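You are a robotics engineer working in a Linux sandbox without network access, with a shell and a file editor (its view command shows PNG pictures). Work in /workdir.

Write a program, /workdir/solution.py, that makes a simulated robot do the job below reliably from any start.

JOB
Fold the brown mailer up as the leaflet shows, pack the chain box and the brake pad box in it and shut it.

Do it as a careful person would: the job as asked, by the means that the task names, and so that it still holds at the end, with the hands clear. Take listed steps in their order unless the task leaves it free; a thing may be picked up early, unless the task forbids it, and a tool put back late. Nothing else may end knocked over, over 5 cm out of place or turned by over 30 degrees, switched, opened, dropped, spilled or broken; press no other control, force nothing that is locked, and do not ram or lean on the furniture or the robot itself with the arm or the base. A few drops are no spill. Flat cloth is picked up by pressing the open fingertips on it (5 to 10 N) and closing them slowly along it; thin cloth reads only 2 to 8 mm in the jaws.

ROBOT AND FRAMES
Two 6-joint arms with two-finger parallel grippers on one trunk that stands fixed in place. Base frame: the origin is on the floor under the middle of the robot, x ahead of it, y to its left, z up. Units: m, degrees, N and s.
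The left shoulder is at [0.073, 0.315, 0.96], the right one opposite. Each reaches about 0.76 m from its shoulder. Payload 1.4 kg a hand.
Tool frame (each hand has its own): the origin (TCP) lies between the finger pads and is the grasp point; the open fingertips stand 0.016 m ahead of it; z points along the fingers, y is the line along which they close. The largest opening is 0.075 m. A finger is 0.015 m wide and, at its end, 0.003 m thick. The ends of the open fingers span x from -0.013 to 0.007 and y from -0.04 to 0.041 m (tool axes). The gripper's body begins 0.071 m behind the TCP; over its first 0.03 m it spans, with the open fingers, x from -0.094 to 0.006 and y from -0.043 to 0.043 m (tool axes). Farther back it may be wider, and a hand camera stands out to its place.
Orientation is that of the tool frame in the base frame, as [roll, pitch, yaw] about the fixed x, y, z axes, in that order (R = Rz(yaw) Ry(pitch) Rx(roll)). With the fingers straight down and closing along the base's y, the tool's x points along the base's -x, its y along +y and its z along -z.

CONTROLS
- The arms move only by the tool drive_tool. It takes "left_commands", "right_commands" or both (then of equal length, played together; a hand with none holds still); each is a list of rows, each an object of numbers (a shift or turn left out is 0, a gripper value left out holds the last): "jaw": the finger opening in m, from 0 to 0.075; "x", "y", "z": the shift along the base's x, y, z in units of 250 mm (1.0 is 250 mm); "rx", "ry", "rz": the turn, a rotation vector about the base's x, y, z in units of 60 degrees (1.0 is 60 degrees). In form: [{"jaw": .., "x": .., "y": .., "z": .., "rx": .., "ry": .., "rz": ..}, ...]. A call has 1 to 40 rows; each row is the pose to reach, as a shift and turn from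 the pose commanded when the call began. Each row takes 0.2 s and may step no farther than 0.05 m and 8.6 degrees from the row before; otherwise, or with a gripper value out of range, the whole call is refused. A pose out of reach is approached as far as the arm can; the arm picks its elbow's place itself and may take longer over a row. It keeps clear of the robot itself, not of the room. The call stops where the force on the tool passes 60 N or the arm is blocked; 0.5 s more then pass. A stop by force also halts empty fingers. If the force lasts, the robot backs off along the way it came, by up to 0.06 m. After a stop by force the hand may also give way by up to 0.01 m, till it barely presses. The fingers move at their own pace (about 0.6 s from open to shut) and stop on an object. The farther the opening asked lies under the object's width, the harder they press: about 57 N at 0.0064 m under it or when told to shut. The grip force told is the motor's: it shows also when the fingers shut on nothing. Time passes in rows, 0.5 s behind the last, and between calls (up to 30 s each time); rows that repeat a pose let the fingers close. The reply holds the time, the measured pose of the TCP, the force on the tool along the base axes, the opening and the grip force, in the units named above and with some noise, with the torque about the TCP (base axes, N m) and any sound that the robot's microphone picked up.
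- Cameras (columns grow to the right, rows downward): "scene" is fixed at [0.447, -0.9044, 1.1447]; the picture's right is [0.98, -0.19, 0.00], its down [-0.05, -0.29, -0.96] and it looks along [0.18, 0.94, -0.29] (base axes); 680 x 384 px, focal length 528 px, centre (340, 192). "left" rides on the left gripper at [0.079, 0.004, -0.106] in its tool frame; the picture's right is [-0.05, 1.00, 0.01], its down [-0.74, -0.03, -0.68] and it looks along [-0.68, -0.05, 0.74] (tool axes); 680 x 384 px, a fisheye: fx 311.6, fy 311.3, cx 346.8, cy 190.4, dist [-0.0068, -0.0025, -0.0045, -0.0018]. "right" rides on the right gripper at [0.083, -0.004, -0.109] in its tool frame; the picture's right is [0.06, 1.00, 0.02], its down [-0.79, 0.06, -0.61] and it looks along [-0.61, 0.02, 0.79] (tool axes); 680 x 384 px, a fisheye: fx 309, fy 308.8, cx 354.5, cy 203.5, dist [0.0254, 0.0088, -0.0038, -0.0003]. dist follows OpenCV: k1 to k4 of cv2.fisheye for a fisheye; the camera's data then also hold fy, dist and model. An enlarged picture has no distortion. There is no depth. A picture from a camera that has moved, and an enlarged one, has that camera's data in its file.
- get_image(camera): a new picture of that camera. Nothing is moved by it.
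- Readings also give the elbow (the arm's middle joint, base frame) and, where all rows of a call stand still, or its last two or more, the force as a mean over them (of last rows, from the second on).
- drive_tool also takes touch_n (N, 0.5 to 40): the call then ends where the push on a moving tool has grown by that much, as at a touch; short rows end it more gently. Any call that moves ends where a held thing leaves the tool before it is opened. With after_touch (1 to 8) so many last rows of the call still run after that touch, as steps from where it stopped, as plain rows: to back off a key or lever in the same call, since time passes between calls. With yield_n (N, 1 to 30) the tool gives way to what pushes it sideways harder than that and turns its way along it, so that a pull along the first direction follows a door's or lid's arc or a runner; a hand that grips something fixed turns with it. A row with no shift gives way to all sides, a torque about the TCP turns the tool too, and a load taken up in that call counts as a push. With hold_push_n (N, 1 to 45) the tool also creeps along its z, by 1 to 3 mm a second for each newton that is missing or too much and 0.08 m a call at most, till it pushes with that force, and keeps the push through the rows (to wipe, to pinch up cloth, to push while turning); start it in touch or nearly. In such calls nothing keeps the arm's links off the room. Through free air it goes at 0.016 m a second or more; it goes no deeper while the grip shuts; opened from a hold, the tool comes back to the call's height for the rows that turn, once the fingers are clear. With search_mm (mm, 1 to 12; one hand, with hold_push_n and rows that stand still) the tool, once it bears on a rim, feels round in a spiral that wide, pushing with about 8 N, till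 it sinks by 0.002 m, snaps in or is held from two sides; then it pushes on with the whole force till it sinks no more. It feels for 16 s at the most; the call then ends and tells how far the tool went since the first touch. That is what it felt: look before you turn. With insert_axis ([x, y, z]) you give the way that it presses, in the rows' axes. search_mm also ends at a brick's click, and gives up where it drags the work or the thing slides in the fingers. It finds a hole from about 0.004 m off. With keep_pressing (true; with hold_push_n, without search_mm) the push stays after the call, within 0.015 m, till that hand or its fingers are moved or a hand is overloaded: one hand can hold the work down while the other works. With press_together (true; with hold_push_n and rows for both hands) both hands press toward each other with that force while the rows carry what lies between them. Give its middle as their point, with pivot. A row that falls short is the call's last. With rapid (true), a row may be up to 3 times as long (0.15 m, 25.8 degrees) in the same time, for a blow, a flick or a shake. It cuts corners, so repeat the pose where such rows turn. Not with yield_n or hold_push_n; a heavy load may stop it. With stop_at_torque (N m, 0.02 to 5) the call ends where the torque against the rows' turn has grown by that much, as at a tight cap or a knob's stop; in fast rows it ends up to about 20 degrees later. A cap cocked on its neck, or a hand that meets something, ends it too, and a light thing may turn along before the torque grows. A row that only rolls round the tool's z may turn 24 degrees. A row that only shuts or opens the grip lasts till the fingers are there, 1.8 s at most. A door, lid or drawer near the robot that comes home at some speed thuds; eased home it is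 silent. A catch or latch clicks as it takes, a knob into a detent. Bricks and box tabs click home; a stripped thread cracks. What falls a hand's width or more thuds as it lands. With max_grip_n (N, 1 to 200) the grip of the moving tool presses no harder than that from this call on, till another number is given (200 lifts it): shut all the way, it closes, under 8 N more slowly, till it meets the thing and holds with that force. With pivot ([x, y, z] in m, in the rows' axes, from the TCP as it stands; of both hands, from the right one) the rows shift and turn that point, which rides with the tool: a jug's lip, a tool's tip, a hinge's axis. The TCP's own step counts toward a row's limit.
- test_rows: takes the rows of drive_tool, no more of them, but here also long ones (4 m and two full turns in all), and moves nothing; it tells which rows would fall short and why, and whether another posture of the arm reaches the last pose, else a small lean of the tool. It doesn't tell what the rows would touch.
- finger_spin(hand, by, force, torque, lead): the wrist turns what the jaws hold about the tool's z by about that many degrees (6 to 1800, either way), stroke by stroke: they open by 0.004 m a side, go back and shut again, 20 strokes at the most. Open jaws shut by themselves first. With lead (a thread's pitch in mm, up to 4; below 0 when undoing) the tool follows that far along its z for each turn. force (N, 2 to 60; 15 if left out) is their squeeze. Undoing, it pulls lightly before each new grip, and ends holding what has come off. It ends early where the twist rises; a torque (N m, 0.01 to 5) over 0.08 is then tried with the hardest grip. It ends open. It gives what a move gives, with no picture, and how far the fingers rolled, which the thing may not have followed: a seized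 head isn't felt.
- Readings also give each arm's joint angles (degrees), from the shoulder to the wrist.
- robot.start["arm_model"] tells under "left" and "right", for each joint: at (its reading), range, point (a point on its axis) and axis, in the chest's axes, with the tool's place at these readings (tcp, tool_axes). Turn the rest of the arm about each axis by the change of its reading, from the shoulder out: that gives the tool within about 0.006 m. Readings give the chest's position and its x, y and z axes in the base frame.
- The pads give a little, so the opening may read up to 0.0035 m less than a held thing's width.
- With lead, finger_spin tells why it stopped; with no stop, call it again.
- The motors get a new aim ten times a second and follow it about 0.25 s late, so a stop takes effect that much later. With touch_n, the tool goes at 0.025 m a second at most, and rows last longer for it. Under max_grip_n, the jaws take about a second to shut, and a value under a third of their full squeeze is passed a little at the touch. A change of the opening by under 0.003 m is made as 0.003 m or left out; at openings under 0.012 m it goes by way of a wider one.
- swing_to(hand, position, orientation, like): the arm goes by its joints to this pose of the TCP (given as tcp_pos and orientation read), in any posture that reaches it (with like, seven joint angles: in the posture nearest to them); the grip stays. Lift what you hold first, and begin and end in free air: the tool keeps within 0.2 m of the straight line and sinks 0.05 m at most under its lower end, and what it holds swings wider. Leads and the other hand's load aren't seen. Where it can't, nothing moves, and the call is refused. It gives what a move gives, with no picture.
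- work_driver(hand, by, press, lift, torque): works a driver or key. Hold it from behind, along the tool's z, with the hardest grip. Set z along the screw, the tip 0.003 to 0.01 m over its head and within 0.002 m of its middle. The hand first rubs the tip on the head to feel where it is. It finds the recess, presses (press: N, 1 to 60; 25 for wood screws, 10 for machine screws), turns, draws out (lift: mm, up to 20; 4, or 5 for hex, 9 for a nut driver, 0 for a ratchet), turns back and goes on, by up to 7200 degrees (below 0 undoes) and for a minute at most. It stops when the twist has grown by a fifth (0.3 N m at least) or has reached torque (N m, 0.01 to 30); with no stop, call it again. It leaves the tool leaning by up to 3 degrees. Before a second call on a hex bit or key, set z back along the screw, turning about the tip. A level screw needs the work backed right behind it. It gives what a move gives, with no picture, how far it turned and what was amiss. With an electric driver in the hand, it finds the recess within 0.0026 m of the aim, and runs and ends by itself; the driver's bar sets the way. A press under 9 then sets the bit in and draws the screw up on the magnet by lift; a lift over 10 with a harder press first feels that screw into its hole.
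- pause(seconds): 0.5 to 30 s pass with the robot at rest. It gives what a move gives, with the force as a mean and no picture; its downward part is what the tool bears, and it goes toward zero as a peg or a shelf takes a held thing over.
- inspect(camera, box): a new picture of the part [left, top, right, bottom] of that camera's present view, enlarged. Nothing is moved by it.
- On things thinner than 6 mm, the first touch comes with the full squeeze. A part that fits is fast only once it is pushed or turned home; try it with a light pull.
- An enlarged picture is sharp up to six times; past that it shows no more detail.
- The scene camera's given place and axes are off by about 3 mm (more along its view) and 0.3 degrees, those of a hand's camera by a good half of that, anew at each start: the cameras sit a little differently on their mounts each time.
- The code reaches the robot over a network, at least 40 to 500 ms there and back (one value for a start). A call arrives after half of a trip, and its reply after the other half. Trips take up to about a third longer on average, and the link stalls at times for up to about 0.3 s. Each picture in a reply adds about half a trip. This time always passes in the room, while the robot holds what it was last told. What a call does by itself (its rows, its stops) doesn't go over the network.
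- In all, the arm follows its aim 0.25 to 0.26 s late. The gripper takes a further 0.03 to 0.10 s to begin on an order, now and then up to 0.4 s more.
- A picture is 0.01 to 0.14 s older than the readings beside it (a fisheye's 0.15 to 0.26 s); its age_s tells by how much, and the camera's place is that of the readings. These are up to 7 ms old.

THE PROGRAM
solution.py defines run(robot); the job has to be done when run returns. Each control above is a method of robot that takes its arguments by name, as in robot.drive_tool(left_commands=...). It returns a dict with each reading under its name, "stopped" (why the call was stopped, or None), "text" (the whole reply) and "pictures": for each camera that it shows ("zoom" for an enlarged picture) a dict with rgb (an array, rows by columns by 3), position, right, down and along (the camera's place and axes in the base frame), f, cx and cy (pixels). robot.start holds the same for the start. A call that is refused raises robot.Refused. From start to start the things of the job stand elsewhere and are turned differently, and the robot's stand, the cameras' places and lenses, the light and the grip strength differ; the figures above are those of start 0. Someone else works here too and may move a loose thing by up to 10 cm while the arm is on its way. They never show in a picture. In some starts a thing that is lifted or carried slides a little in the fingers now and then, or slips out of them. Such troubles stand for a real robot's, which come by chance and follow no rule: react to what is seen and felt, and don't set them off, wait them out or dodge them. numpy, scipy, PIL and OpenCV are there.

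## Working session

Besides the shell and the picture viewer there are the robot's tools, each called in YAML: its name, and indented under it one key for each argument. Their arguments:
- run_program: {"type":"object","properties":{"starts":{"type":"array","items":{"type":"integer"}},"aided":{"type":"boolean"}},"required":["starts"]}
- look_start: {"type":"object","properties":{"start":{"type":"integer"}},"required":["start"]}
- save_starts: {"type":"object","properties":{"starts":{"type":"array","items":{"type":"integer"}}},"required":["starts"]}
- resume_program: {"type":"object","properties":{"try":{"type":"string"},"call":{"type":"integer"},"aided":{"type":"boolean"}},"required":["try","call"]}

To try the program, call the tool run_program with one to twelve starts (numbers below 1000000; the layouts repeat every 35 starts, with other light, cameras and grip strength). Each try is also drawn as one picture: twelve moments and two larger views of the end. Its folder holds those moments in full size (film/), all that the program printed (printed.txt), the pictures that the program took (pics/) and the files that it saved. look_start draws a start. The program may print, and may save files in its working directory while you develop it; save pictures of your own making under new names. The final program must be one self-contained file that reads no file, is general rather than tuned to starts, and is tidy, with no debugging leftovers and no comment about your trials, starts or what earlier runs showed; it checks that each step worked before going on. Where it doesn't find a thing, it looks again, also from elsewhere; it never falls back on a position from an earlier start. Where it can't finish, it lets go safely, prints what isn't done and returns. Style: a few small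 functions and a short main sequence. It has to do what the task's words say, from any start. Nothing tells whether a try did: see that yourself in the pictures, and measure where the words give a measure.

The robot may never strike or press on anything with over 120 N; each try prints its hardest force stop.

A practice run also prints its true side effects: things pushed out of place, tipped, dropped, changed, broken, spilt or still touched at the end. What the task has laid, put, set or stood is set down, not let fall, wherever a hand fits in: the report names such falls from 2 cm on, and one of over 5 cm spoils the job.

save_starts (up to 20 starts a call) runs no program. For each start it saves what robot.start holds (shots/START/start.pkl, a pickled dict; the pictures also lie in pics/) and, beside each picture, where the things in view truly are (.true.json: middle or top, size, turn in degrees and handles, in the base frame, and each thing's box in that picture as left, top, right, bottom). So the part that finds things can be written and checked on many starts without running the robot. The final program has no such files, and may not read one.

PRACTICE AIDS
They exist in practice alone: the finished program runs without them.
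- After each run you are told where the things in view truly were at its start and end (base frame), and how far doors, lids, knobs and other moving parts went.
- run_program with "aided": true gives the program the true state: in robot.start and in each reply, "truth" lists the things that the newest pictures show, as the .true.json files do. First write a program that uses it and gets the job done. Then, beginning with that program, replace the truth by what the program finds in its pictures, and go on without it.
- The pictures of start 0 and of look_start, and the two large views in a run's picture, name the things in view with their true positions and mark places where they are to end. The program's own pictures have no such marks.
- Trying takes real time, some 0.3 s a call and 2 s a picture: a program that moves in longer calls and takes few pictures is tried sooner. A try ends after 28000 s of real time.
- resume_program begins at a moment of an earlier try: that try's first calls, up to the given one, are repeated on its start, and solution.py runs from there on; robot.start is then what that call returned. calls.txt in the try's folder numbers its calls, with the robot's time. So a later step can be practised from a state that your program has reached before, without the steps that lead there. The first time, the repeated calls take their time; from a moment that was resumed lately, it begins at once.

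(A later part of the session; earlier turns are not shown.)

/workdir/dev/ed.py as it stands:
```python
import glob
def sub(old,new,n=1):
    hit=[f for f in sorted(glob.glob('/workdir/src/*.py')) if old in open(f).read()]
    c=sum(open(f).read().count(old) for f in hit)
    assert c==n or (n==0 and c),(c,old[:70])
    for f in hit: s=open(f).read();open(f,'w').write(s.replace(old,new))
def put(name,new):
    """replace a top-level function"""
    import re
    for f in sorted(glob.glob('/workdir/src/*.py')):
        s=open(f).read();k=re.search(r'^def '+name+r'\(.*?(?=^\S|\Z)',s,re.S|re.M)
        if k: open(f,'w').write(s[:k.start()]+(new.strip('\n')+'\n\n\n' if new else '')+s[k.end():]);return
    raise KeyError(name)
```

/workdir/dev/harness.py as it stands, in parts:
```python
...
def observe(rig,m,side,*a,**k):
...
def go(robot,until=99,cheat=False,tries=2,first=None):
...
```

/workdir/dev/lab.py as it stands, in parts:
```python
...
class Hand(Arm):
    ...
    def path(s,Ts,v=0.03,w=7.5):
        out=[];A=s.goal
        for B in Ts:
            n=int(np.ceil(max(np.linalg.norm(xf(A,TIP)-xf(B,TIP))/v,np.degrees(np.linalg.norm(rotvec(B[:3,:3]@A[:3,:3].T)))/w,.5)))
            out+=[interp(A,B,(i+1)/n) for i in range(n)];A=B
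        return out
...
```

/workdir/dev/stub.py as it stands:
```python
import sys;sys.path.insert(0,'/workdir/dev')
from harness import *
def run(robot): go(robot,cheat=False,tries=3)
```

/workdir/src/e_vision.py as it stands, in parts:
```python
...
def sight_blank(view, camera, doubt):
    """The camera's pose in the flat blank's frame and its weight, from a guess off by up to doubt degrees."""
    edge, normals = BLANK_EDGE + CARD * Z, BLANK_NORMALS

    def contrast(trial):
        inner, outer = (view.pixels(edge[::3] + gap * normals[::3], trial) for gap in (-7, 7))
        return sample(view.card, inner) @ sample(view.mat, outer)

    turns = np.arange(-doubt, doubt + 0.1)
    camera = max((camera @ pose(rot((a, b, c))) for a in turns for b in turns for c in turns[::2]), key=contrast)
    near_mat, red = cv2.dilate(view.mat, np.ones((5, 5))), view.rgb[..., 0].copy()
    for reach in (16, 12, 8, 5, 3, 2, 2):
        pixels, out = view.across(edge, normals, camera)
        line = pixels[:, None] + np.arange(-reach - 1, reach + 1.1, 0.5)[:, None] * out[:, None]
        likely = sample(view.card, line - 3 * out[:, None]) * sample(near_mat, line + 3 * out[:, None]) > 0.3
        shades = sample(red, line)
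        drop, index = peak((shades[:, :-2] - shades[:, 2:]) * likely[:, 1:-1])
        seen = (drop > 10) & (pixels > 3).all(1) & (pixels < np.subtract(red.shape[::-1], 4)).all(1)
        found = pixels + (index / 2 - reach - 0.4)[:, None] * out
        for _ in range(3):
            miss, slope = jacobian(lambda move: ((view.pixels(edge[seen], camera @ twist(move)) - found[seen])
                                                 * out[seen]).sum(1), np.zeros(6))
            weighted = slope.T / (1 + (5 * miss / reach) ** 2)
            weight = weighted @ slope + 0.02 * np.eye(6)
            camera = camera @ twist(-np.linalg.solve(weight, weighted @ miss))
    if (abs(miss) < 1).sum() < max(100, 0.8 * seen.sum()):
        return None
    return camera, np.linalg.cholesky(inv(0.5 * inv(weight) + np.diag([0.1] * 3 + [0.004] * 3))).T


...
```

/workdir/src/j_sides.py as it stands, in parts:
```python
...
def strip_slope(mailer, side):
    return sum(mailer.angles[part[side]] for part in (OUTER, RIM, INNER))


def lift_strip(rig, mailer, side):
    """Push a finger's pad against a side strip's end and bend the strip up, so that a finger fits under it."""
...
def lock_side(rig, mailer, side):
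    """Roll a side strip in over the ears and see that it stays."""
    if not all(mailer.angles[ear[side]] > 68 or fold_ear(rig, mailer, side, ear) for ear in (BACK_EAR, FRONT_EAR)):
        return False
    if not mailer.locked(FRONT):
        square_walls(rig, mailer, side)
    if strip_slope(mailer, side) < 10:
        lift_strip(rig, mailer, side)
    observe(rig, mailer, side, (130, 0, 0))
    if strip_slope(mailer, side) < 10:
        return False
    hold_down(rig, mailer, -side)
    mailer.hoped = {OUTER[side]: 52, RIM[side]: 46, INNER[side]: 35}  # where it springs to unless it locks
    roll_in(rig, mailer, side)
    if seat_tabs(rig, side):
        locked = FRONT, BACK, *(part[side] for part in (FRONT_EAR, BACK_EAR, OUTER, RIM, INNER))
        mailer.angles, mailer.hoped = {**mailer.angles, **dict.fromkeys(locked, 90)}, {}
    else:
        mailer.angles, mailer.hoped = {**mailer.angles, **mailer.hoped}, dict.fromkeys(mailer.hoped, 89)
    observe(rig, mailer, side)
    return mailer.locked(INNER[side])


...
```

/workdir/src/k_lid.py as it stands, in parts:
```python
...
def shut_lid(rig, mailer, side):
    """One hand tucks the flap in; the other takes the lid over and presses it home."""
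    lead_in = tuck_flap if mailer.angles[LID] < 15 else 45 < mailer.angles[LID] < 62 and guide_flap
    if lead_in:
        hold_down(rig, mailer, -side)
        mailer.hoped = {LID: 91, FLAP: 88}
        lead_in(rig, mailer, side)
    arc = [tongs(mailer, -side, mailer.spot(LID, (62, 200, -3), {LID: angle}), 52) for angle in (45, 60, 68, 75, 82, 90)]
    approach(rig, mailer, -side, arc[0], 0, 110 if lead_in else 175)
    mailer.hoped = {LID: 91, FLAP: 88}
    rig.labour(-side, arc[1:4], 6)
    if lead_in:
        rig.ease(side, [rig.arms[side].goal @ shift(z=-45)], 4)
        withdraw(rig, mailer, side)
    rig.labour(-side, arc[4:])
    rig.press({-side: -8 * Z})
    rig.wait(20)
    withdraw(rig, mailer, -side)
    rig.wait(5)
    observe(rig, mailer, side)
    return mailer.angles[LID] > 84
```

```bash
cd /workdir/dev; python - <<'E'
from ed import *
sub('''    if strip_slope(mailer, side) < 10:
        lift_strip(rig, mailer, side)
    observe(rig, mailer, side, (130, 0, 0))
    if strip_slope(mailer, side) < 10:
        return False
''','''    for _ in range(3):
        if strip_slope(mailer, side) < 10:
            lift_strip(rig, mailer, side)
        observe(rig, mailer, side, (130, 0, 0))
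        if strip_slope(mailer, side) >= 10:
            break
    else:
        return False
''')
sub("(62, 200, -3), {LID: angle}","(62, 192, -3), {LID: angle}")
sub("mailer.angles[LID] > 84","mailer.angles[LID] > 87")
E
cd ..; cat src/f_survey.py src/i_walls.py; cp -r src old/src_096; cat > solution.py <<'E'
import sys;sys.path.insert(0,'/workdir/dev')
from harness import *
def run(robot): go(robot,cheat=False,tries=5)
E
cp solution.py dev/stub.py
```

```text
def viewpoint(arm, attitude, target, distance):
    """The hand's pose, turned as given, from which its camera sees the target beyond the fingertips."""
    return shift(*(target - carry(attitude @ arm.mount, (0, -min(0.22 * distance, 0.55 * (distance - 150)), distance)))) @ attitude


def look_at(rig, side, target, distance, lean, camera=None):
    """A view of a point from the given bearing or else from the shoulder's, with at least so much lean."""
    arm = rig.arms[side]
    camera = bearing(arm.points[0] - target) if camera is None else camera
    arm.jaw = 75
    rig.glide({side: arm.handiest(viewpoint(arm, hand_at(target, camera, lean + more, camera), target, distance)
                                  for more in range(0, 40, 3))})
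    return rig.look(side)


def survey_poses(arm, mailer, count=9):
    """Poses from which the blank is in view, as different from each other as the arm allows."""
    random, found = np.random.default_rng(0), []
    middle = carry(mailer.frame, (0, 50, 0))
    home = bearing(arm.points[0] - middle)
    for _ in range(400):
        roll, lean, tilt, distance = random.uniform((-100, -10, -45, 260), (100, 55, 45, 400))
        attitude = pose(rot(heading(home), tilt)) @ hand_at((0, 0, 0), home + roll, lean, home)
        target = viewpoint(arm, attitude, middle, distance)
        parts = carry(target, [(0, 0, 0), (100, 0, -130), (-45, 0, -190)])
        if parts[:, 2].min() > 110 and parts[:, 0].min() > 230 and parts[:, 0].max() < mailer.place[0] + 180:
            joints, margin = arm.solve(target)
            if margin > 6 and joints[2] > 75 and (arm.side * parts[:, 1]).max() < 190:
                found.append((joints * (3, 2, 1, 1.5, 1.5, 0.7), target))
    chosen = found[:1]
    while 0 < len(chosen) < count:
        chosen.append(max(found, key=lambda new: min(norm(new[0] - old[0]) for old in chosen)))
    return [target for joints, target in sorted(chosen, key=lambda entry: entry[0][5])]


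def spot_blank(rig, side, y):
    """Look for the flat blank near a given y, from one place after another."""
    for aside, turn in ((50, -10), (130, 20), (-30, -10), (50, 45)):
        target = np.array([440, y - side * aside, 0])
        view = look_at(rig, side, target, 400, 0, bearing(rig.arms[side].points[0] - target) + turn * side)
        place = search_blank(view)
        sight = sight_blank(view, inv(lying(*place)) @ view.camera, 4)
        if sight:
            view.arm.mat_tint = view.mat_tint
            return place, (view, *sight)
    raise Trouble('the flat mailer is not to be seen')


def survey(rig):
    """Find the flat blank and, with it as the pattern, each arm's errors."""
    sights, place = [], np.zeros(3)
    for side, arm in rig.arms.items():
        rig.park(-side)
        guess, sight = spot_blank(rig, side, place[1])
        place = calibrate(rig.arms, place if sights else guess, sights + [sight])
        sights.append(sight)
        for number, target in enumerate(survey_poses(arm, Mailer(place))):
            rig.glide({side: target})
            view = rig.look(side)
            sight = sight_blank(view, inv(lying(*place)) @ view.camera, 6 if number < 3 else 2)
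            if sight:
                sights.append((view, *sight))
                place = calibrate(rig.arms, place, sights)
        align_camera(arm, [view for view, *_ in sights if view.arm is arm])
    place = calibrate(rig.arms, place, sights)
    return Mailer(place, find_mat([view for view, *_ in sights], place)), sights


# ---------------------------------------------------------------- the front and back walls

def behind_wall(mailer, wall, angle, x, radius, under):
    return mailer.spot(wall, (x, (54 + radius) * PANELS[wall][2][1], -under), {FLOOR: 0, wall: angle})


def lift_wing(rig, mailer, side):
    """Push a finger's pad against a wing's edge and bend it up, so that a finger fits under it."""
    def edge(angle, gap=0):
        return finger(mailer, side, mailer.spot(WING[RIGHT], (135.4 + gap, 175, -0.5), {WING[RIGHT]: angle}), 8, 30, 40)

    inward = -side * mailer.frame[:3, 0]
    hold_down(rig, mailer, -side, (45, 170))
    approach(rig, mailer, side, edge(0, 5), 40)
    mailer.hoped = {WING[side]: 22}
    rig.press({side: -4 * Z})
    rig.arms[side].push = 11 * inward - 3 * Z
    rig.trace({side: [edge(0)]}, 1)
    rig.arms[side].push = 11 * inward
    rig.trace({side: [edge(15), edge(28)]}, 4)
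    rig.arms[side].push = 7 * inward
    rig.trace({side: [edge(42)]}, 4)
    rig.ease(side, [edge(30), edge(25, 15)], 4)
    observe(rig, mailer, side, (70, 80, 0))
    return mailer.angles[WING[side]] > 10


def bend_back(rig, mailer, side):
    """Slide one finger in under a wing and bend the back wall part way up by the lid."""
    hold_down(rig, mailer, -side, (10, -5))
    approach(rig, mailer, side, finger(mailer, side, (146, 172, 4), 64, 25, 72), 72, 40)
    rig.trace({side: [finger(mailer, side, (92, 166, 5), 64, 25, 72)]})
    arc = [finger(mailer, side, behind_wall(mailer, BACK, angle, x, 108, under), lean, slant, 72)
           for angle, x, under, lean, slant in ((4, 80, 0, 66, 25), (8, 66, 5, 68, 25), (16, 60, 7, 72, 20),
                                                (30, 60, 9, 76, 15), (48, 60, 10, 76, 15), (66, 60, 10, 76, 15),
                                                (84, 60, 10, 76, 15), (30, 175, 9, 76, 15))]
    mailer.hoped = {BACK: 34, WING[side]: 15}
    rig.labour(side, arc[:7], 8)
    rig.ease(side, arc[5:2:-1] + arc[7:])
    observe(rig, mailer, side, (50, 60, 30))
    return mailer.angles[BACK] > 26


def tip_up(rig, mailer, side):
    """Press the bent-up lid down on the mat: the blank rocks over, and the front wall stands clear of the mat."""
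    arc = [finger(mailer, side, behind_wall(mailer, BACK, part * mailer.angles[BACK], 122, 112, -3), 0, 34, 72)
           for part in (1.5, 1, 0.6, 0.3)]
    withdraw(rig, mailer, -side)
    approach(rig, mailer, side, arc[0], 72, 130)
    mailer.hoped = {FLOOR: mailer.angles[BACK]}
    rig.trace({side: arc}, 6)
    rig.wait(2)
    rig.trace({side: arc[::-1]})
    observe(rig, mailer, side)
    if mailer.angles[FLOOR] < 10:
        raise Trouble('the blank did not rock over')


def raise_front(rig, mailer, side):
    """Crease the front wall far past upright and hold it there, as the card springs back."""
    enough = 80 if mailer.angles[FRONT] < 65 else 70
    if mailer.angles[FRONT] < 20:
        tip_up(rig, mailer, side)
    arc = [mailer.hand(side, behind_wall(mailer, FRONT, angle, 45, np.interp(angle, (10, 70), (42, 47)), np.interp(angle, (10, 30, 90), (5, 12, 3))),
                       0, 42, np.interp(angle, (50, 130), (-65, -25)))
           for angle in (10, 25, 40, 55, 70, 85, 100, 115, 130, 143, 148, 148)]
    approach(rig, mailer, side, shift(*20 * Z - 18 * mailer.frame[:3, 1]) @ arc[0], 0, 130)
    rig.trace({side: arc[:1]})
    press_on(rig, mailer, -side, tongs(mailer, -side, (-10, 33, CARD + 0.5), 35), 22)
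    mailer.angles[FLOOR], mailer.hoped = 0, {FRONT: 85, FRONT_EAR[LEFT]: -7, FRONT_EAR[RIGHT]: -7}
    rig.labour(side, arc, 10)
    rig.wait(20)
    rig.ease(side, arc[:3:-1])
    hold_down(rig, mailer, side, (204, 0))
    return mailer.angles[FRONT] > enough


def raise_back(rig, mailer, side):
    """Crease the back wall likewise, by the lid, holding the blank by a side strip."""
    def at(angle, x=None):
        radius, under = np.interp(angle, (115, 143), (105, 70)), np.interp(angle, (45, 90, 140), (14, 10, 5))
        point = behind_wall(mailer, BACK, angle, x or np.interp(angle, (85, 130), (60, 30)), radius, under)
        lean, slant = np.interp(angle, (18, 40, 85, 130), (66, 72, 72, 55)), np.interp(angle, (20, 70), (25, 12))
        return finger(mailer, side, point, lean, slant)

    hold_down(rig, mailer, -side, (204, 0))
    start = min(mailer.angles[BACK] - 5, 70)
    approach(rig, mailer, side, at(start, 175), 0)
    mailer.hoped = {BACK: 85, WING[-side]: 10}
    rig.labour(side, map(at, (*np.linspace(start, 130, 8), 143, 148, 148)), 10)
    rig.wait(20)
    rig.ease(side, [*map(at, range(145, 54, -15)), at(55, 175)])
    observe(rig, mailer, side)
    return mailer.angles[BACK] > (82.5 if start < 70 else 77)
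```

run_program:
  starts: [60,61,62,63,64,65,66,67,68,69,70,72]
  aided: true

```text
start 60: the program ran to its end; ended at 1383 s after 680 calls; force stops 0; side effects: none; picture: runs/096_start60/film.png
truly, at the start (base frame, m): brown mailer middle [0.368, 0.095, 0.731], turned -106.0 degrees; chain box middle [0.418, 0.427, 0.739], turned -155.0 degrees; brown mailer inside top [0.372, 0.094, 0.733], turned -106.0 degrees; brake pad box middle [0.377, -0.261, 0.739], turned 148.0 degrees; brown mailer left front ear middle [0.319, 0.227, 0.731], turned to -0.0 degrees (shut 90.0, open 0.0); brown mailer right wall top middle [0.324, -0.059, 0.731], turned to 0.0 degrees (shut 90.0, open 0.0); brown mailer right front ear middle [0.256, 0.009, 0.731], turned to -0.0 degrees (shut 90.0, open 0.0); brown mailer right outer wall middle [0.333, -0.025, 0.731], turned to -0.0 degrees (shut 90.0, open 0.0); brown mailer right inner wall middle [0.314, -0.092, 0.731], turned to 0.0 degrees (shut 90.0, open 0.0); brown mailer left outer wall middle [0.403, 0.215, 0.731], turned to -0.0 degrees (shut 90.0, open 0.0); brown mailer left wall top middle [0.412, 0.248, 0.731], turned to 0.0 degrees (shut 90.0, open 0.0); brown mailer left inner wall middle [0.422, 0.281, 0.731], turned to 0.0 degrees (shut 90.0, open 0.0); brown mailer front wall middle [0.286, 0.119, 0.731], turned to 0.0 degrees (shut 90.0, open 0.0); brown mailer right back ear middle [0.417, -0.038, 0.731], turned to 0.0 degrees (shut 90.0, open 0.0); brown mailer left back ear middle [0.48, 0.181, 0.731], turned to 0.0 degrees (shut 90.0, open 0.0); brown mailer back wall middle [0.45, 0.071, 0.731], turned to -0.0 degrees (shut 90.0, open 0.0)
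truly, at the end (base frame, m): brown mailer middle [0.406, -0.006, 0.731], turned -88.0 degrees; chain box middle [0.421, -0.009, 0.742], turned 91.0 degrees; brake pad box middle [0.414, -0.002, 0.761], turned -85.0 degrees; brown mailer left wall top middle [0.402, 0.084, 0.794], turned to 90.8 degrees (shut 90.0, open 0.0); brown mailer left outer wall middle [0.402, 0.087, 0.763], turned to 89.6 degrees (shut 90.0, open 0.0); brown mailer left inner wall middle [0.402, 0.08, 0.763], turned to 88.6 degrees (shut 90.0, open 0.0); brown mailer left lid wing middle [0.404, 0.074, 0.769], turned to 94.8 degrees (shut 90.0, open 0.0); brown mailer right wall top middle [0.409, -0.096, 0.794], turned to 92.8 degrees (shut 90.0, open 0.0); brown mailer right lid wing middle [0.41, -0.086, 0.769], turned to 94.1 degrees (shut 90.0, open 0.0); brown mailer right outer wall middle [0.409, -0.1, 0.763], turned to 89.6 degrees (shut 90.0, open 0.0); brown mailer right inner wall middle [0.409, -0.093, 0.763], turned to 86.6 degrees (shut 90.0, open 0.0); brown mailer lid middle [0.406, -0.006, 0.792], turned to 91.3 degrees (shut 90.0, open 0.0); brown mailer tuck flap middle [0.354, -0.008, 0.762], turned to 88.2 degrees (shut 90.0, open 0.0); brown mailer front wall middle [0.351, -0.008, 0.763], turned to 89.2 degrees (shut 90.0, open 0.0); brown mailer back wall middle [0.459, -0.004, 0.763], turned to 91.2 degrees (shut 90.0, open 0.0)
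truly, parts that move: brown mailer left front ear turns from 90 (shut) to 0 (open) degrees: -0 at the start, -10.7 to 143.5 on the way, 89.5 at the end; brown mailer right wall top turns from 90 (shut) to 0 (open) degrees: 0 at the start, -0.3 to 95 on the way, 92.8 at the end; brown mailer right front ear turns from 90 (shut) to 0 (open) degrees: -0 at the start, -10.7 to 144.5 on the way, 89.5 at the end; brown mailer right outer wall turns from 90 (shut) to 0 (open) degrees: -0 at the start, -0 to 91.3 on the way, 89.6 at the end; brown mailer right inner wall turns from 90 (shut) to 0 (open) degrees: 0 at the start, 0 to 112 on the way, 86.6 at the end; brown mailer left outer wall turns from 90 (shut) to 0 (open) degrees: -0 at the start, -1.6 to 90.4 on the way, 89.6 at the end; brown mailer left wall top turns from 90 (shut) to 0 (open) degrees: 0 at the start, 0 to 99.9 on the way, 90.8 at the end; brown mailer left inner wall turns from 90 (shut) to 0 (open) degrees: 0 at the start, -0.4 to 107 on the way, 88.6 at the end
reached S21 @680

start 61: the program ran to its end; ended at 1381 s after 676 calls; force stops 0; side effects: none; picture: runs/096_start61/film.png
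truly, at the start (base frame, m): brown mailer middle [0.429, 0.042, 0.742], turned -78.0 degrees; chain box middle [0.458, 0.33, 0.75], turned -180.0 degrees; brown mailer inside top [0.433, 0.043, 0.744], turned -78.0 degrees; brake pad box middle [0.49, -0.24, 0.749], turned -134.0 degrees; brown mailer left inner wall middle [0.389, 0.232, 0.742], turned to 0.0 degrees (shut 90.0, open 0.0); brown mailer right inner wall middle [0.468, -0.148, 0.742], turned to 0.0 degrees (shut 90.0, open 0.0); brown mailer left wall top middle [0.396, 0.199, 0.742], turned to 0.0 degrees (shut 90.0, open 0.0); brown mailer right front ear middle [0.37, -0.086, 0.742], turned to -0.0 degrees (shut 90.0, open 0.0); brown mailer right wall top middle [0.461, -0.114, 0.742], turned to 0.0 degrees (shut 90.0, open 0.0); brown mailer left front ear middle [0.323, 0.137, 0.742], turned to -0.0 degrees (shut 90.0, open 0.0); brown mailer left outer wall middle [0.403, 0.165, 0.742], turned to -0.0 degrees (shut 90.0, open 0.0)
truly, at the end (base frame, m): brown mailer middle [0.42, 0.003, 0.742], turned -83.0 degrees; chain box middle [0.435, 0.002, 0.753], turned 96.0 degrees; brown mailer inside top [0.424, 0.003, 0.744], turned -83.0 degrees; brake pad box middle [0.431, 0.005, 0.771], turned -83.0 degrees; brown mailer left wall top middle [0.409, 0.092, 0.805], turned to 89.8 degrees (shut 90.0, open 0.0); brown mailer left outer wall middle [0.408, 0.096, 0.774], turned to 89.6 degrees (shut 90.0, open 0.0); brown mailer left inner wall middle [0.409, 0.088, 0.774], turned to 89.6 degrees (shut 90.0, open 0.0); brown mailer left lid wing middle [0.411, 0.082, 0.78], turned to 94.7 degrees (shut 90.0, open 0.0); brown mailer right wall top middle [0.432, -0.087, 0.805], turned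 to 92.8 degrees (shut 90.0, open 0.0); brown mailer right outer wall middle [0.432, -0.09, 0.774], turned to 89.6 degrees (shut 90.0, open 0.0); brown mailer right lid wing middle [0.432, -0.077, 0.78], turned to 93.8 degrees (shut 90.0, open 0.0); brown mailer right inner wall middle [0.431, -0.083, 0.774], turned to 86.5 degrees (shut 90.0, open 0.0); brown mailer lid middle [0.421, 0.003, 0.803], turned to 91.4 degrees (shut 90.0, open 0.0); brown mailer tuck flap middle [0.369, -0.004, 0.773], turned to 88.2 degrees (shut 90.0, open 0.0); brown mailer front wall middle [0.366, -0.004, 0.774], turned to 89.2 degrees (shut 90.0, open 0.0); brown mailer back wall middle [0.473, 0.009, 0.774], turned to 91.1 degrees (shut 90.0, open 0.0)
truly, parts that move: brown mailer left inner wall turns from 90 (shut) to 0 (open) degrees: 0 at the start, -0.4 to 110.3 on the way, 89.6 at the end; brown mailer right inner wall turns from 90 (shut) to 0 (open) degrees: 0 at the start, 0 to 111.7 on the way, 86.5 at the end; brown mailer left wall top turns from 90 (shut) to 0 (open) degrees: 0 at the start, -0.3 to 99.8 on the way, 89.8 at the end; brown mailer right front ear turns from 90 (shut) to 0 (open) degrees: -0 at the start, -21.6 to 144.5 on the way, 89.5 at the end; brown mailer right wall top turns from 90 (shut) to 0 (open) degrees: 0 at the start, -0.3 to 94.9 on the way, 92.8 at the end; brown mailer left front ear turns from 90 (shut) to 0 (open) degrees: -0 at the start, -21.6 to 144.1 on the way, 89.5 at the end; brown mailer left outer wall turns from 90 (shut) to 0 (open) degrees: -0 at the start, -1.8 to 90.4 on the way, 89.6 at the end; brown mailer right outer wall turns from 90 (shut) to 0 (open) degrees: -0 at the start, -0 to 90.6 on the way, 89.6 at the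 end
reached S21 @676

start 62: the program ran to its end; ended at 1680 s after 768 calls; force stops 0; side effects: none; picture: runs/096_start62/film.png
truly, at the start (base frame, m): brown mailer middle [0.391, 0.082, 0.745], turned -97.0 degrees; chain box middle [0.325, 0.372, 0.753], turned -96.0 degrees; brown mailer inside top [0.395, 0.082, 0.747], turned -97.0 degrees; brake pad box middle [0.395, -0.279, 0.752], turned 127.0 degrees; brown mailer right front ear middle [0.294, -0.02, 0.745], turned to -0.0 degrees (shut 90.0, open 0.0); brown mailer left front ear middle [0.322, 0.205, 0.745], turned to -0.0 degrees (shut 90.0, open 0.0); brown mailer right wall top middle [0.372, -0.076, 0.745], turned to 0.0 degrees (shut 90.0, open 0.0); brown mailer right inner wall middle [0.368, -0.11, 0.745], turned to 0.0 degrees (shut 90.0, open 0.0); brown mailer right outer wall middle [0.376, -0.042, 0.745], turned to -0.0 degrees (shut 90.0, open 0.0); brown mailer left outer wall middle [0.406, 0.206, 0.745], turned to -0.0 degrees (shut 90.0, open 0.0); brown mailer left wall top middle [0.411, 0.241, 0.745], turned to 0.0 degrees (shut 90.0, open 0.0); brown mailer left inner wall middle [0.415, 0.275, 0.745], turned to 0.0 degrees (shut 90.0, open 0.0); brown mailer front wall middle [0.307, 0.093, 0.745], turned to 0.0 degrees (shut 90.0, open 0.0); brown mailer left back ear middle [0.489, 0.185, 0.745], turned to 0.0 degrees (shut 90.0, open 0.0); brown mailer right back ear middle [0.461, -0.041, 0.745], turned to 0.0 degrees (shut 90.0, open 0.0); brown mailer back wall middle [0.476, 0.072, 0.745], turned to -0.0 degrees (shut 90.0, open 0.0)
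truly, at the end (base frame, m): brown mailer middle [0.437, 0.002, 0.745], turned -84.0 degrees; chain box middle [0.45, -0.001, 0.756], turned 94.0 degrees; brown mailer inside top [0.441, 0.002, 0.747], turned -84.0 degrees; brake pad box middle [0.443, 0.007, 0.774], turned -86.0 degrees; brown mailer left wall top middle [0.427, 0.092, 0.808], turned to 91.3 degrees (shut 90.0, open 0.0); brown mailer left outer wall middle [0.427, 0.095, 0.777], turned to 89.6 degrees (shut 90.0, open 0.0); brown mailer left inner wall middle [0.428, 0.088, 0.777], turned to 88.0 degrees (shut 90.0, open 0.0); brown mailer left lid wing middle [0.43, 0.082, 0.783], turned to 94.4 degrees (shut 90.0, open 0.0); brown mailer left back ear middle [0.457, 0.095, 0.775], turned to 89.5 degrees (shut 90.0, open 0.0); brown mailer right wall top middle [0.446, -0.088, 0.808], turned to 92.6 degrees (shut 90.0, open 0.0); brown mailer right outer wall middle [0.446, -0.091, 0.777], turned to 89.6 degrees (shut 90.0, open 0.0); brown mailer right lid wing middle [0.446, -0.078, 0.783], turned to 93.0 degrees (shut 90.0, open 0.0); brown mailer right inner wall middle [0.446, -0.084, 0.777], turned to 86.8 degrees (shut 90.0, open 0.0); brown mailer lid middle [0.437, 0.002, 0.806], turned to 91.5 degrees (shut 90.0, open 0.0); brown mailer front wall middle [0.383, -0.004, 0.776], turned to 89.3 degrees (shut 90.0, open 0.0); brown mailer tuck flap middle [0.386, -0.003, 0.775], turned to 88.1 degrees (shut 90.0, open 0.0)
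truly, parts that move: brown mailer right front ear turns from 90 (shut) to 0 (open) degrees: -0 at the start, -14.1 to 145.4 on the way, 89.5 at the end; brown mailer left front ear turns from 90 (shut) to 0 (open) degrees: -0 at the start, -14.1 to 141.9 on the way, 89.5 at the end; brown mailer right wall top turns from 90 (shut) to 0 (open) degrees: 0 at the start, -0.3 to 94.9 on the way, 92.6 at the end; brown mailer right inner wall turns from 90 (shut) to 0 (open) degrees: 0 at the start, 0 to 111.2 on the way, 86.8 at the end; brown mailer right outer wall turns from 90 (shut) to 0 (open) degrees: -0 at the start, -0 to 92.9 on the way, 89.6 at the end; brown mailer left outer wall turns from 90 (shut) to 0 (open) degrees: -0 at the start, -1.5 to 90.5 on the way, 89.6 at the end; brown mailer left wall top turns from 90 (shut) to 0 (open) degrees: 0 at the start, -0.7 to 100.6 on the way, 91.3 at the end; brown mailer left inner wall turns from 90 (shut) to 0 (open) degrees: 0 at the start, -0.5 to 107.6 on the way, 88 at the end
reached S21 @768

start 63: the program ran to its end; ended at 1526 s after 734 calls; force stops 0; side effects: none; picture: runs/096_start63/film.png
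truly, at the start (base frame, m): brown mailer middle [0.364, -0.074, 0.732], turned -96.0 degrees; chain box middle [0.369, 0.244, 0.74], turned 86.0 degrees; brown mailer inside top [0.368, -0.074, 0.733], turned -96.0 degrees; brake pad box middle [0.318, -0.436, 0.738], turned -3.0 degrees; brown mailer left front ear middle [0.291, 0.047, 0.732], turned to -0.0 degrees (shut 90.0, open 0.0); brown mailer front wall middle [0.279, -0.066, 0.732], turned to 0.0 degrees (shut 90.0, open 0.0); brown mailer left outer wall middle [0.376, 0.05, 0.732], turned to -0.0 degrees (shut 90.0, open 0.0); brown mailer right inner wall middle [0.345, -0.267, 0.732], turned to 0.0 degrees (shut 90.0, open 0.0); brown mailer right wall top middle [0.348, -0.233, 0.732], turned to 0.0 degrees (shut 90.0, open 0.0); brown mailer left wall top middle [0.379, 0.085, 0.732], turned to 0.0 degrees (shut 90.0, open 0.0); brown mailer right outer wall middle [0.352, -0.199, 0.732], turned to -0.0 degrees (shut 90.0, open 0.0); brown mailer left inner wall middle [0.383, 0.119, 0.732], turned to 0.0 degrees (shut 90.0, open 0.0); brown mailer right front ear middle [0.269, -0.179, 0.732], turned to -0.0 degrees (shut 90.0, open 0.0); brown mailer right back ear middle [0.437, -0.195, 0.732], turned to 0.0 degrees (shut 90.0, open 0.0); brown mailer left back ear middle [0.459, 0.031, 0.732], turned to 0.0 degrees (shut 90.0, open 0.0); brown mailer back wall middle [0.449, -0.082, 0.732], turned to -0.0 degrees (shut 90.0, open 0.0)
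truly, at the end (base frame, m): brown mailer middle [0.428, 0.005, 0.732], turned -86.0 degrees; chain box middle [0.443, 0.003, 0.743], turned 93.0 degrees; brown mailer inside top [0.432, 0.005, 0.733], turned -86.0 degrees; brake pad box middle [0.439, 0.004, 0.76], turned 93.0 degrees; brown mailer left wall top middle [0.422, 0.095, 0.795], turned to 91.7 degrees (shut 90.0, open 0.0); brown mailer left outer wall middle [0.422, 0.098, 0.763], turned to 89.6 degrees (shut 90.0, open 0.0); brown mailer left front ear middle [0.392, 0.093, 0.762], turned to 89.5 degrees (shut 90.0, open 0.0); brown mailer left inner wall middle [0.422, 0.091, 0.764], turned to 87.6 degrees (shut 90.0, open 0.0); brown mailer left lid wing middle [0.424, 0.085, 0.769], turned to 94.0 degrees (shut 90.0, open 0.0); brown mailer left back ear middle [0.452, 0.097, 0.761], turned to 89.5 degrees (shut 90.0, open 0.0); brown mailer right wall top middle [0.433, -0.085, 0.795], turned to 92.6 degrees (shut 90.0, open 0.0); brown mailer right lid wing middle [0.434, -0.076, 0.769], turned to 92.7 degrees (shut 90.0, open 0.0); brown mailer right outer wall middle [0.434, -0.089, 0.763], turned to 89.6 degrees (shut 90.0, open 0.0); brown mailer right inner wall middle [0.433, -0.081, 0.763], turned to 86.8 degrees (shut 90.0, open 0.0); brown mailer right front ear middle [0.403, -0.087, 0.762], turned to 89.5 degrees (shut 90.0, open 0.0); brown mailer lid middle [0.428, 0.005, 0.792], turned to 91.3 degrees (shut 90.0, open 0.0)
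truly, parts that move: brown mailer left front ear turns from 90 (shut) to 0 (open) degrees: -0 at the start, -17.9 to 143.2 on the way, 89.5 at the end; brown mailer front wall turns from 90 (shut) to 0 (open) degrees: 0 at the start, 0 to 142.8 on the way, 89.2 at the end; brown mailer left outer wall turns from 90 (shut) to 0 (open) degrees: -0 at the start, -1.4 to 90.4 on the way, 89.6 at the end; brown mailer right inner wall turns from 90 (shut) to 0 (open) degrees: 0 at the start, 0 to 110 on the way, 86.8 at the end; brown mailer right wall top turns from 90 (shut) to 0 (open) degrees: 0 at the start, -0.2 to 94.9 on the way, 92.6 at the end; brown mailer left wall top turns from 90 (shut) to 0 (open) degrees: 0 at the start, -5.6 to 99.7 on the way, 91.7 at the end; brown mailer right outer wall turns from 90 (shut) to 0 (open) degrees: -0 at the start, -0 to 91 on the way, 89.6 at the end; brown mailer left inner wall turns from 90 (shut) to 0 (open) degrees: 0 at the start, -5.8 to 112.1 on the way, 87.6 at the end
reached S21 @734

start 64: the program ran to its end; ended at 1556 s after 673 calls; force stops 0; side effects: none; picture: runs/096_start64/film.png
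truly, at the start (base frame, m): brown mailer middle [0.464, 0.022, 0.743], turned -128.0 degrees; chain box middle [0.435, 0.329, 0.751], turned 64.0 degrees; brown mailer inside top [0.467, 0.019, 0.745], turned -128.0 degrees; brake pad box middle [0.403, -0.327, 0.75], turned 46.0 degrees; brown mailer front wall middle [0.397, 0.074, 0.743], turned to 0.0 degrees (shut 90.0, open 0.0); brown mailer right inner wall middle [0.344, -0.131, 0.743], turned to 0.0 degrees (shut 90.0, open 0.0); brown mailer right front ear middle [0.327, -0.016, 0.743], turned to -0.0 degrees (shut 90.0, open 0.0); brown mailer right wall top middle [0.365, -0.104, 0.743], turned to 0.0 degrees (shut 90.0, open 0.0); brown mailer left front ear middle [0.468, 0.163, 0.743], turned to -0.0 degrees (shut 90.0, open 0.0); brown mailer right outer wall middle [0.387, -0.077, 0.743], turned to -0.0 degrees (shut 90.0, open 0.0); brown mailer right back ear middle [0.46, -0.12, 0.743], turned to 0.0 degrees (shut 90.0, open 0.0); brown mailer left outer wall middle [0.541, 0.12, 0.743], turned to -0.0 degrees (shut 90.0, open 0.0); brown mailer left wall top middle [0.562, 0.148, 0.743], turned to 0.0 degrees (shut 90.0, open 0.0); brown mailer right lid wing middle [0.533, -0.166, 0.743], turned to 0.0 degrees (shut 90.0, open 0.0); brown mailer back wall middle [0.531, -0.031, 0.743], turned to -0.0 degrees (shut 90.0, open 0.0); brown mailer left inner wall middle [0.583, 0.175, 0.743], turned to 0.0 degrees (shut 90.0, open 0.0)
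truly, at the end (base frame, m): brown mailer middle [0.419, -0.006, 0.743], turned -85.0 degrees; chain box middle [0.434, -0.005, 0.754], turned -86.0 degrees; brown mailer inside top [0.423, -0.005, 0.745], turned -85.0 degrees; brake pad box middle [0.428, -0.001, 0.772], turned 95.0 degrees; brown mailer left wall top middle [0.411, 0.084, 0.806], turned to 90.5 degrees (shut 90.0, open 0.0); brown mailer left outer wall middle [0.411, 0.088, 0.775], turned to 89.6 degrees (shut 90.0, open 0.0); brown mailer left inner wall middle [0.412, 0.08, 0.775], turned to 88.8 degrees (shut 90.0, open 0.0); brown mailer left lid wing middle [0.413, 0.074, 0.781], turned to 94.5 degrees (shut 90.0, open 0.0); brown mailer right wall top middle [0.426, -0.096, 0.806], turned to 91.7 degrees (shut 90.0, open 0.0); brown mailer right outer wall middle [0.427, -0.099, 0.775], turned to 89.6 degrees (shut 90.0, open 0.0); brown mailer right lid wing middle [0.427, -0.086, 0.781], turned to 94.5 degrees (shut 90.0, open 0.0); brown mailer right inner wall middle [0.426, -0.092, 0.775], turned to 87.7 degrees (shut 90.0, open 0.0); brown mailer lid middle [0.419, -0.006, 0.804], turned to 91.5 degrees (shut 90.0, open 0.0); brown mailer tuck flap middle [0.368, -0.01, 0.774], turned to 88.1 degrees (shut 90.0, open 0.0); brown mailer front wall middle [0.365, -0.01, 0.775], turned to 89.3 degrees (shut 90.0, open 0.0); brown mailer back wall middle [0.472, -0.001, 0.775], turned to 91.1 degrees (shut 90.0, open 0.0)
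truly, parts that move: brown mailer front wall turns from 90 (shut) to 0 (open) degrees: 0 at the start, 0 to 143.7 on the way, 89.3 at the end; brown mailer right inner wall turns from 90 (shut) to 0 (open) degrees: 0 at the start, 0 to 111.9 on the way, 87.7 at the end; brown mailer right front ear turns from 90 (shut) to 0 (open) degrees: -0 at the start, -20.5 to 146.7 on the way, 89.5 at the end; brown mailer right wall top turns from 90 (shut) to 0 (open) degrees: 0 at the start, -0.3 to 94.1 on the way, 91.7 at the end; brown mailer left front ear turns from 90 (shut) to 0 (open) degrees: -0 at the start, -20.5 to 144.9 on the way, 89.5 at the end; brown mailer right outer wall turns from 90 (shut) to 0 (open) degrees: -0 at the start, -0 to 91.4 on the way, 89.6 at the end; brown mailer right back ear turns from 90 (shut) to 0 (open) degrees: 0 at the start, -9.2 to 138.5 on the way, 89.5 at the end; brown mailer left outer wall turns from 90 (shut) to 0 (open) degrees: -0 at the start, -2.1 to 90.4 on the way, 89.6 at the end
reached S21 @673

start 65: the program ran to its end; ended at 1460 s after 617 calls; force stops 0; side effects: none; picture: runs/096_start65/film.png
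truly, at the start (base frame, m): brown mailer middle [0.339, 0.12, 0.749], turned -49.0 degrees; chain box middle [0.353, 0.383, 0.757], turned 65.0 degrees; brown mailer inside top [0.342, 0.122, 0.751], turned -49.0 degrees; brake pad box middle [0.411, -0.309, 0.756], turned -107.0 degrees; brown mailer left back ear middle [0.329, 0.261, 0.749], turned to 0.0 degrees (shut 90.0, open 0.0); brown mailer left outer wall middle [0.258, 0.215, 0.749], turned to -0.0 degrees (shut 90.0, open 0.0); brown mailer left wall top middle [0.235, 0.241, 0.749], turned to -0.0 degrees (shut 90.0, open 0.0); brown mailer back wall middle [0.404, 0.175, 0.749], turned to -0.0 degrees (shut 90.0, open 0.0); brown mailer left lid wing middle [0.399, 0.31, 0.749], turned to 0.0 degrees (shut 90.0, open 0.0); brown mailer left inner wall middle [0.213, 0.267, 0.749], turned to 0.0 degrees (shut 90.0, open 0.0); brown mailer left front ear middle [0.201, 0.151, 0.749], turned to -0.0 degrees (shut 90.0, open 0.0); brown mailer lid middle [0.468, 0.23, 0.749], turned to -0.0 degrees (shut 90.0, open 0.0); brown mailer front wall middle [0.274, 0.064, 0.749], turned to 0.0 degrees (shut 90.0, open 0.0); brown mailer right back ear middle [0.477, 0.088, 0.749], turned to 0.0 degrees (shut 90.0, open 0.0); brown mailer tuck flap middle [0.529, 0.282, 0.749], turned to -0.0 degrees (shut 90.0, open 0.0); brown mailer right outer wall middle [0.42, 0.025, 0.749], turned to -0.0 degrees (shut 90.0, open 0.0)
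truly, at the end (base frame, m): brown mailer middle [0.379, -0.01, 0.749], turned -65.0 degrees; chain box middle [0.353, 0.383, 0.757], turned 65.0 degrees; brown mailer inside top [0.383, -0.008, 0.751], turned -65.0 degrees; brake pad box middle [0.411, -0.309, 0.756], turned -107.0 degrees; brown mailer tuck flap middle [0.432, 0.015, 0.945], turned to 0.7 degrees (shut 90.0, open 0.0); brown mailer right wall top middle [0.418, -0.092, 0.812], turned to 93.7 degrees (shut 90.0, open 0.0); brown mailer right lid wing middle [0.475, -0.081, 0.865], turned to 0.5 degrees (shut 90.0, open 0.0); brown mailer lid middle [0.43, 0.014, 0.865], turned to -0.8 degrees (shut 90.0, open 0.0); brown mailer right inner wall middle [0.416, -0.088, 0.781], turned to 85.6 degrees (shut 90.0, open 0.0); brown mailer right outer wall middle [0.419, -0.095, 0.781], turned to 89.6 degrees (shut 90.0, open 0.0); brown mailer front wall middle [0.33, -0.033, 0.781], turned to 90.1 degrees (shut 90.0, open 0.0); brown mailer right back ear middle [0.445, -0.078, 0.78], turned to 89.5 degrees (shut 90.0, open 0.0); brown mailer back wall middle [0.428, 0.013, 0.781], turned to 89.3 degrees (shut 90.0, open 0.0); brown mailer left wall top middle [0.341, 0.072, 0.812], turned to 89.2 degrees (shut 90.0, open 0.0); brown mailer left lid wing middle [0.385, 0.109, 0.865], turned to -1.1 degrees (shut 90.0, open 0.0); brown mailer left inner wall middle [0.342, 0.068, 0.782], turned to 90.2 degrees (shut 90.0, open 0.0)
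truly, parts that move: brown mailer left back ear turns from 90 (shut) to 0 (open) degrees: 0 at the start, -9 to 139.7 on the way, 89.5 at the end; brown mailer left outer wall turns from 90 (shut) to 0 (open) degrees: -0 at the start, -1.6 to 90.4 on the way, 89.6 at the end; brown mailer left wall top turns from 90 (shut) to 0 (open) degrees: -0 at the start, -0 to 99.9 on the way, 89.2 at the end; brown mailer back wall turns from 90 (shut) to 0 (open) degrees: -0 at the start, -0.2 to 140.5 on the way, 89.3 at the end; brown mailer left lid wing turns from 90 (shut) to 0 (open) degrees: 0 at the start, -1.3 to 2.3 on the way, -1.1 at the end; brown mailer left inner wall turns from 90 (shut) to 0 (open) degrees: 0 at the start, -0.3 to 109.3 on the way, 90.2 at the end; brown mailer left front ear turns from 90 (shut) to 0 (open) degrees: -0 at the start, -22.5 to 146.1 on the way, 89.5 at the end; brown mailer lid turns from 90 (shut) to 0 (open) degrees: -0 at the start, -10.2 to 10.7 on the way, -0.8 at the end
FAILED S14 pressing the right wall top @617 pressing the right wall top failed: the mailer does not look as it should

start 66: the program ran to its end; ended at 1551 s after 698 calls; force stops 0; side effects: none; picture: runs/096_start66/film.png
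truly, at the start (base frame, m): brown mailer middle [0.4, -0.008, 0.734], turned -179.0 degrees; chain box middle [0.373, 0.236, 0.742], turned -19.0 degrees; brown mailer inside top [0.4, -0.012, 0.736], turned -179.0 degrees; brake pad box middle [0.348, -0.402, 0.74], turned 125.0 degrees; brown mailer right front ear middle [0.285, 0.074, 0.734], turned to -0.0 degrees (shut 90.0, open 0.0); brown mailer lid middle [0.404, -0.177, 0.734], turned to -0.0 degrees (shut 90.0, open 0.0); brown mailer right lid wing middle [0.298, -0.18, 0.734], turned to 0.0 degrees (shut 90.0, open 0.0); brown mailer front wall middle [0.398, 0.077, 0.734], turned to 0.0 degrees (shut 90.0, open 0.0); brown mailer back wall middle [0.402, -0.094, 0.734], turned to -0.0 degrees (shut 90.0, open 0.0); brown mailer right back ear middle [0.288, -0.094, 0.734], turned to 0.0 degrees (shut 90.0, open 0.0); brown mailer tuck flap middle [0.405, -0.257, 0.734], turned to -0.0 degrees (shut 90.0, open 0.0); brown mailer right outer wall middle [0.275, -0.01, 0.734], turned to -0.0 degrees (shut 90.0, open 0.0); brown mailer right wall top middle [0.24, -0.011, 0.734], turned to -0.0 degrees (shut 90.0, open 0.0); brown mailer left lid wing middle [0.509, -0.175, 0.734], turned to 0.0 degrees (shut 90.0, open 0.0); brown mailer right inner wall middle [0.206, -0.012, 0.734], turned to -0.0 degrees (shut 90.0, open 0.0); brown mailer left back ear middle [0.516, -0.09, 0.734], turned to 0.0 degrees (shut 90.0, open 0.0)
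truly, at the end (base frame, m): brown mailer middle [0.423, -0.009, 0.734], turned -87.0 degrees; chain box middle [0.439, -0.009, 0.745], turned -87.0 degrees; brown mailer inside top [0.427, -0.008, 0.736], turned -87.0 degrees; brake pad box middle [0.435, -0.005, 0.762], turned -86.0 degrees; brown mailer left wall top middle [0.418, 0.081, 0.797], turned to 91.1 degrees (shut 90.0, open 0.0); brown mailer left outer wall middle [0.418, 0.085, 0.766], turned to 89.6 degrees (shut 90.0, open 0.0); brown mailer left inner wall middle [0.418, 0.078, 0.766], turned to 88.3 degrees (shut 90.0, open 0.0); brown mailer left lid wing middle [0.42, 0.071, 0.772], turned to 94.9 degrees (shut 90.0, open 0.0); brown mailer right wall top middle [0.429, -0.099, 0.797], turned to 92.8 degrees (shut 90.0, open 0.0); brown mailer right outer wall middle [0.429, -0.102, 0.766], turned to 89.6 degrees (shut 90.0, open 0.0); brown mailer right lid wing middle [0.429, -0.089, 0.772], turned to 94.7 degrees (shut 90.0, open 0.0); brown mailer right inner wall middle [0.429, -0.095, 0.766], turned to 86.6 degrees (shut 90.0, open 0.0); brown mailer lid middle [0.424, -0.009, 0.795], turned to 91.4 degrees (shut 90.0, open 0.0); brown mailer tuck flap middle [0.372, -0.012, 0.764], turned to 88.2 degrees (shut 90.0, open 0.0); brown mailer front wall middle [0.369, -0.012, 0.765], turned to 89.2 degrees (shut 90.0, open 0.0); brown mailer back wall middle [0.477, -0.005, 0.766], turned to 91.2 degrees (shut 90.0, open 0.0)
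truly, parts that move: brown mailer right front ear turns from 90 (shut) to 0 (open) degrees: -0 at the start, -13.9 to 142.8 on the way, 89.5 at the end; brown mailer lid turns from 90 (shut) to 0 (open) degrees: -0 at the start, -11.5 to 91.4 on the way, 91.4 at the end; brown mailer right lid wing turns from 90 (shut) to 0 (open) degrees: 0 at the start, -18.9 to 158.6 on the way, 94.7 at the end; brown mailer front wall turns from 90 (shut) to 0 (open) degrees: 0 at the start, 0 to 141.6 on the way, 89.2 at the end; brown mailer back wall turns from 90 (shut) to 0 (open) degrees: -0 at the start, -0 to 140 on the way, 91.2 at the end; brown mailer right back ear turns from 90 (shut) to 0 (open) degrees: 0 at the start, -7.9 to 137 on the way, 89.5 at the end; brown mailer tuck flap turns from 90 (shut) to 0 (open) degrees: -0 at the start, -6.3 to 115.9 on the way, 88.2 at the end; brown mailer right outer wall turns from 90 (shut) to 0 (open) degrees: -0 at the start, -0 to 91 on the way, 89.6 at the end
reached S21 @698

start 67: the program ran to its end; ended at 1180 s after 577 calls; force stops 0; side effects: none; picture: runs/096_start67/film.png
truly, at the start (base frame, m): brown mailer middle [0.482, 0.153, 0.747], turned -96.0 degrees; chain box middle [0.465, 0.468, 0.755], turned 177.0 degrees; brown mailer inside top [0.486, 0.153, 0.748], turned -96.0 degrees; brake pad box middle [0.523, -0.188, 0.753], turned -57.0 degrees; brown mailer left front ear middle [0.411, 0.275, 0.747], turned to -0.0 degrees (shut 90.0, open 0.0); brown mailer left inner wall middle [0.503, 0.346, 0.747], turned to 0.0 degrees (shut 90.0, open 0.0); brown mailer left wall top middle [0.499, 0.312, 0.747], turned to 0.0 degrees (shut 90.0, open 0.0); brown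 mailer right inner wall middle [0.461, -0.04, 0.747], turned to 0.0 degrees (shut 90.0, open 0.0); brown mailer left outer wall middle [0.495, 0.277, 0.747], turned to -0.0 degrees (shut 90.0, open 0.0)
truly, at the end (base frame, m): brown mailer middle [0.411, 0.025, 0.757], turned -85.0 degrees; chain box middle [0.435, 0.17, 0.755], turned 93.0 degrees; brown mailer inside top [0.415, 0.025, 0.758], turned -85.0 degrees; brake pad box middle [0.415, -0.327, 0.753], turned 90.0 degrees; brown mailer right lid wing middle [0.477, -0.087, 0.86], turned to 0.2 degrees (shut 90.0, open 0.0); brown mailer tuck flap middle [0.471, 0.009, 0.951], turned to 0.2 degrees (shut 90.0, open 0.0); brown mailer right wall top middle [0.419, -0.071, 0.809], turned to 93.4 degrees (shut 90.0, open 0.0); brown mailer lid middle [0.468, 0.017, 0.872], turned to -0.4 degrees (shut 90.0, open 0.0); brown mailer right outer wall middle [0.419, -0.071, 0.778], turned to 89.6 degrees (shut 90.0, open 0.0); brown mailer right inner wall middle [0.419, -0.064, 0.779], turned to 85.9 degrees (shut 90.0, open 0.0); brown mailer left wall top middle [0.404, 0.107, 0.829], turned to 93.8 degrees (shut 90.0, open 0.0); brown mailer left lid wing middle [0.459, 0.121, 0.883], turned to 1.2 degrees (shut 90.0, open 0.0); brown mailer front wall middle [0.357, 0.017, 0.788], turned to 88.9 degrees (shut 90.0, open 0.0); brown mailer left front ear middle [0.373, 0.108, 0.797], turned to 89.5 degrees (shut 90.0, open 0.0); brown mailer left inner wall middle [0.404, 0.107, 0.798], turned to 85.5 degrees (shut 90.0, open 0.0); brown mailer left outer wall middle [0.404, 0.114, 0.799], turned to 89.6 degrees (shut 90.0, open 0.0)
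truly, parts that move: brown mailer left front ear turns from 90 (shut) to 0 (open) degrees: -0 at the start, -16.6 to 146.2 on the way, 89.5 at the end; brown mailer left inner wall turns from 90 (shut) to 0 (open) degrees: 0 at the start, -0.1 to 104.4 on the way, 85.5 at the end; brown mailer left wall top turns from 90 (shut) to 0 (open) degrees: 0 at the start, 0 to 99.9 on the way, 93.8 at the end; brown mailer right inner wall turns from 90 (shut) to 0 (open) degrees: 0 at the start, 0 to 112.6 on the way, 85.9 at the end; brown mailer left outer wall turns from 90 (shut) to 0 (open) degrees: -0 at the start, -1.6 to 90.4 on the way, 89.6 at the end; brown mailer right front ear turns from 90 (shut) to 0 (open) degrees: -0 at the start, -16.6 to 143.9 on the way, 89.5 at the end; brown mailer front wall turns from 90 (shut) to 0 (open) degrees: 0 at the start, 0 to 142.4 on the way, 88.9 at the end; brown mailer right outer wall turns from 90 (shut) to 0 (open) degrees: -0 at the start, -0 to 90.7 on the way, 89.6 at the end
FAILED S15 packing the chain box @574 packing the chain box failed: it found no way there; nothing moved

start 68: the program ran to its end; ended at 1448 s after 688 calls; force stops 0; side effects: none; picture: runs/096_start68/film.png
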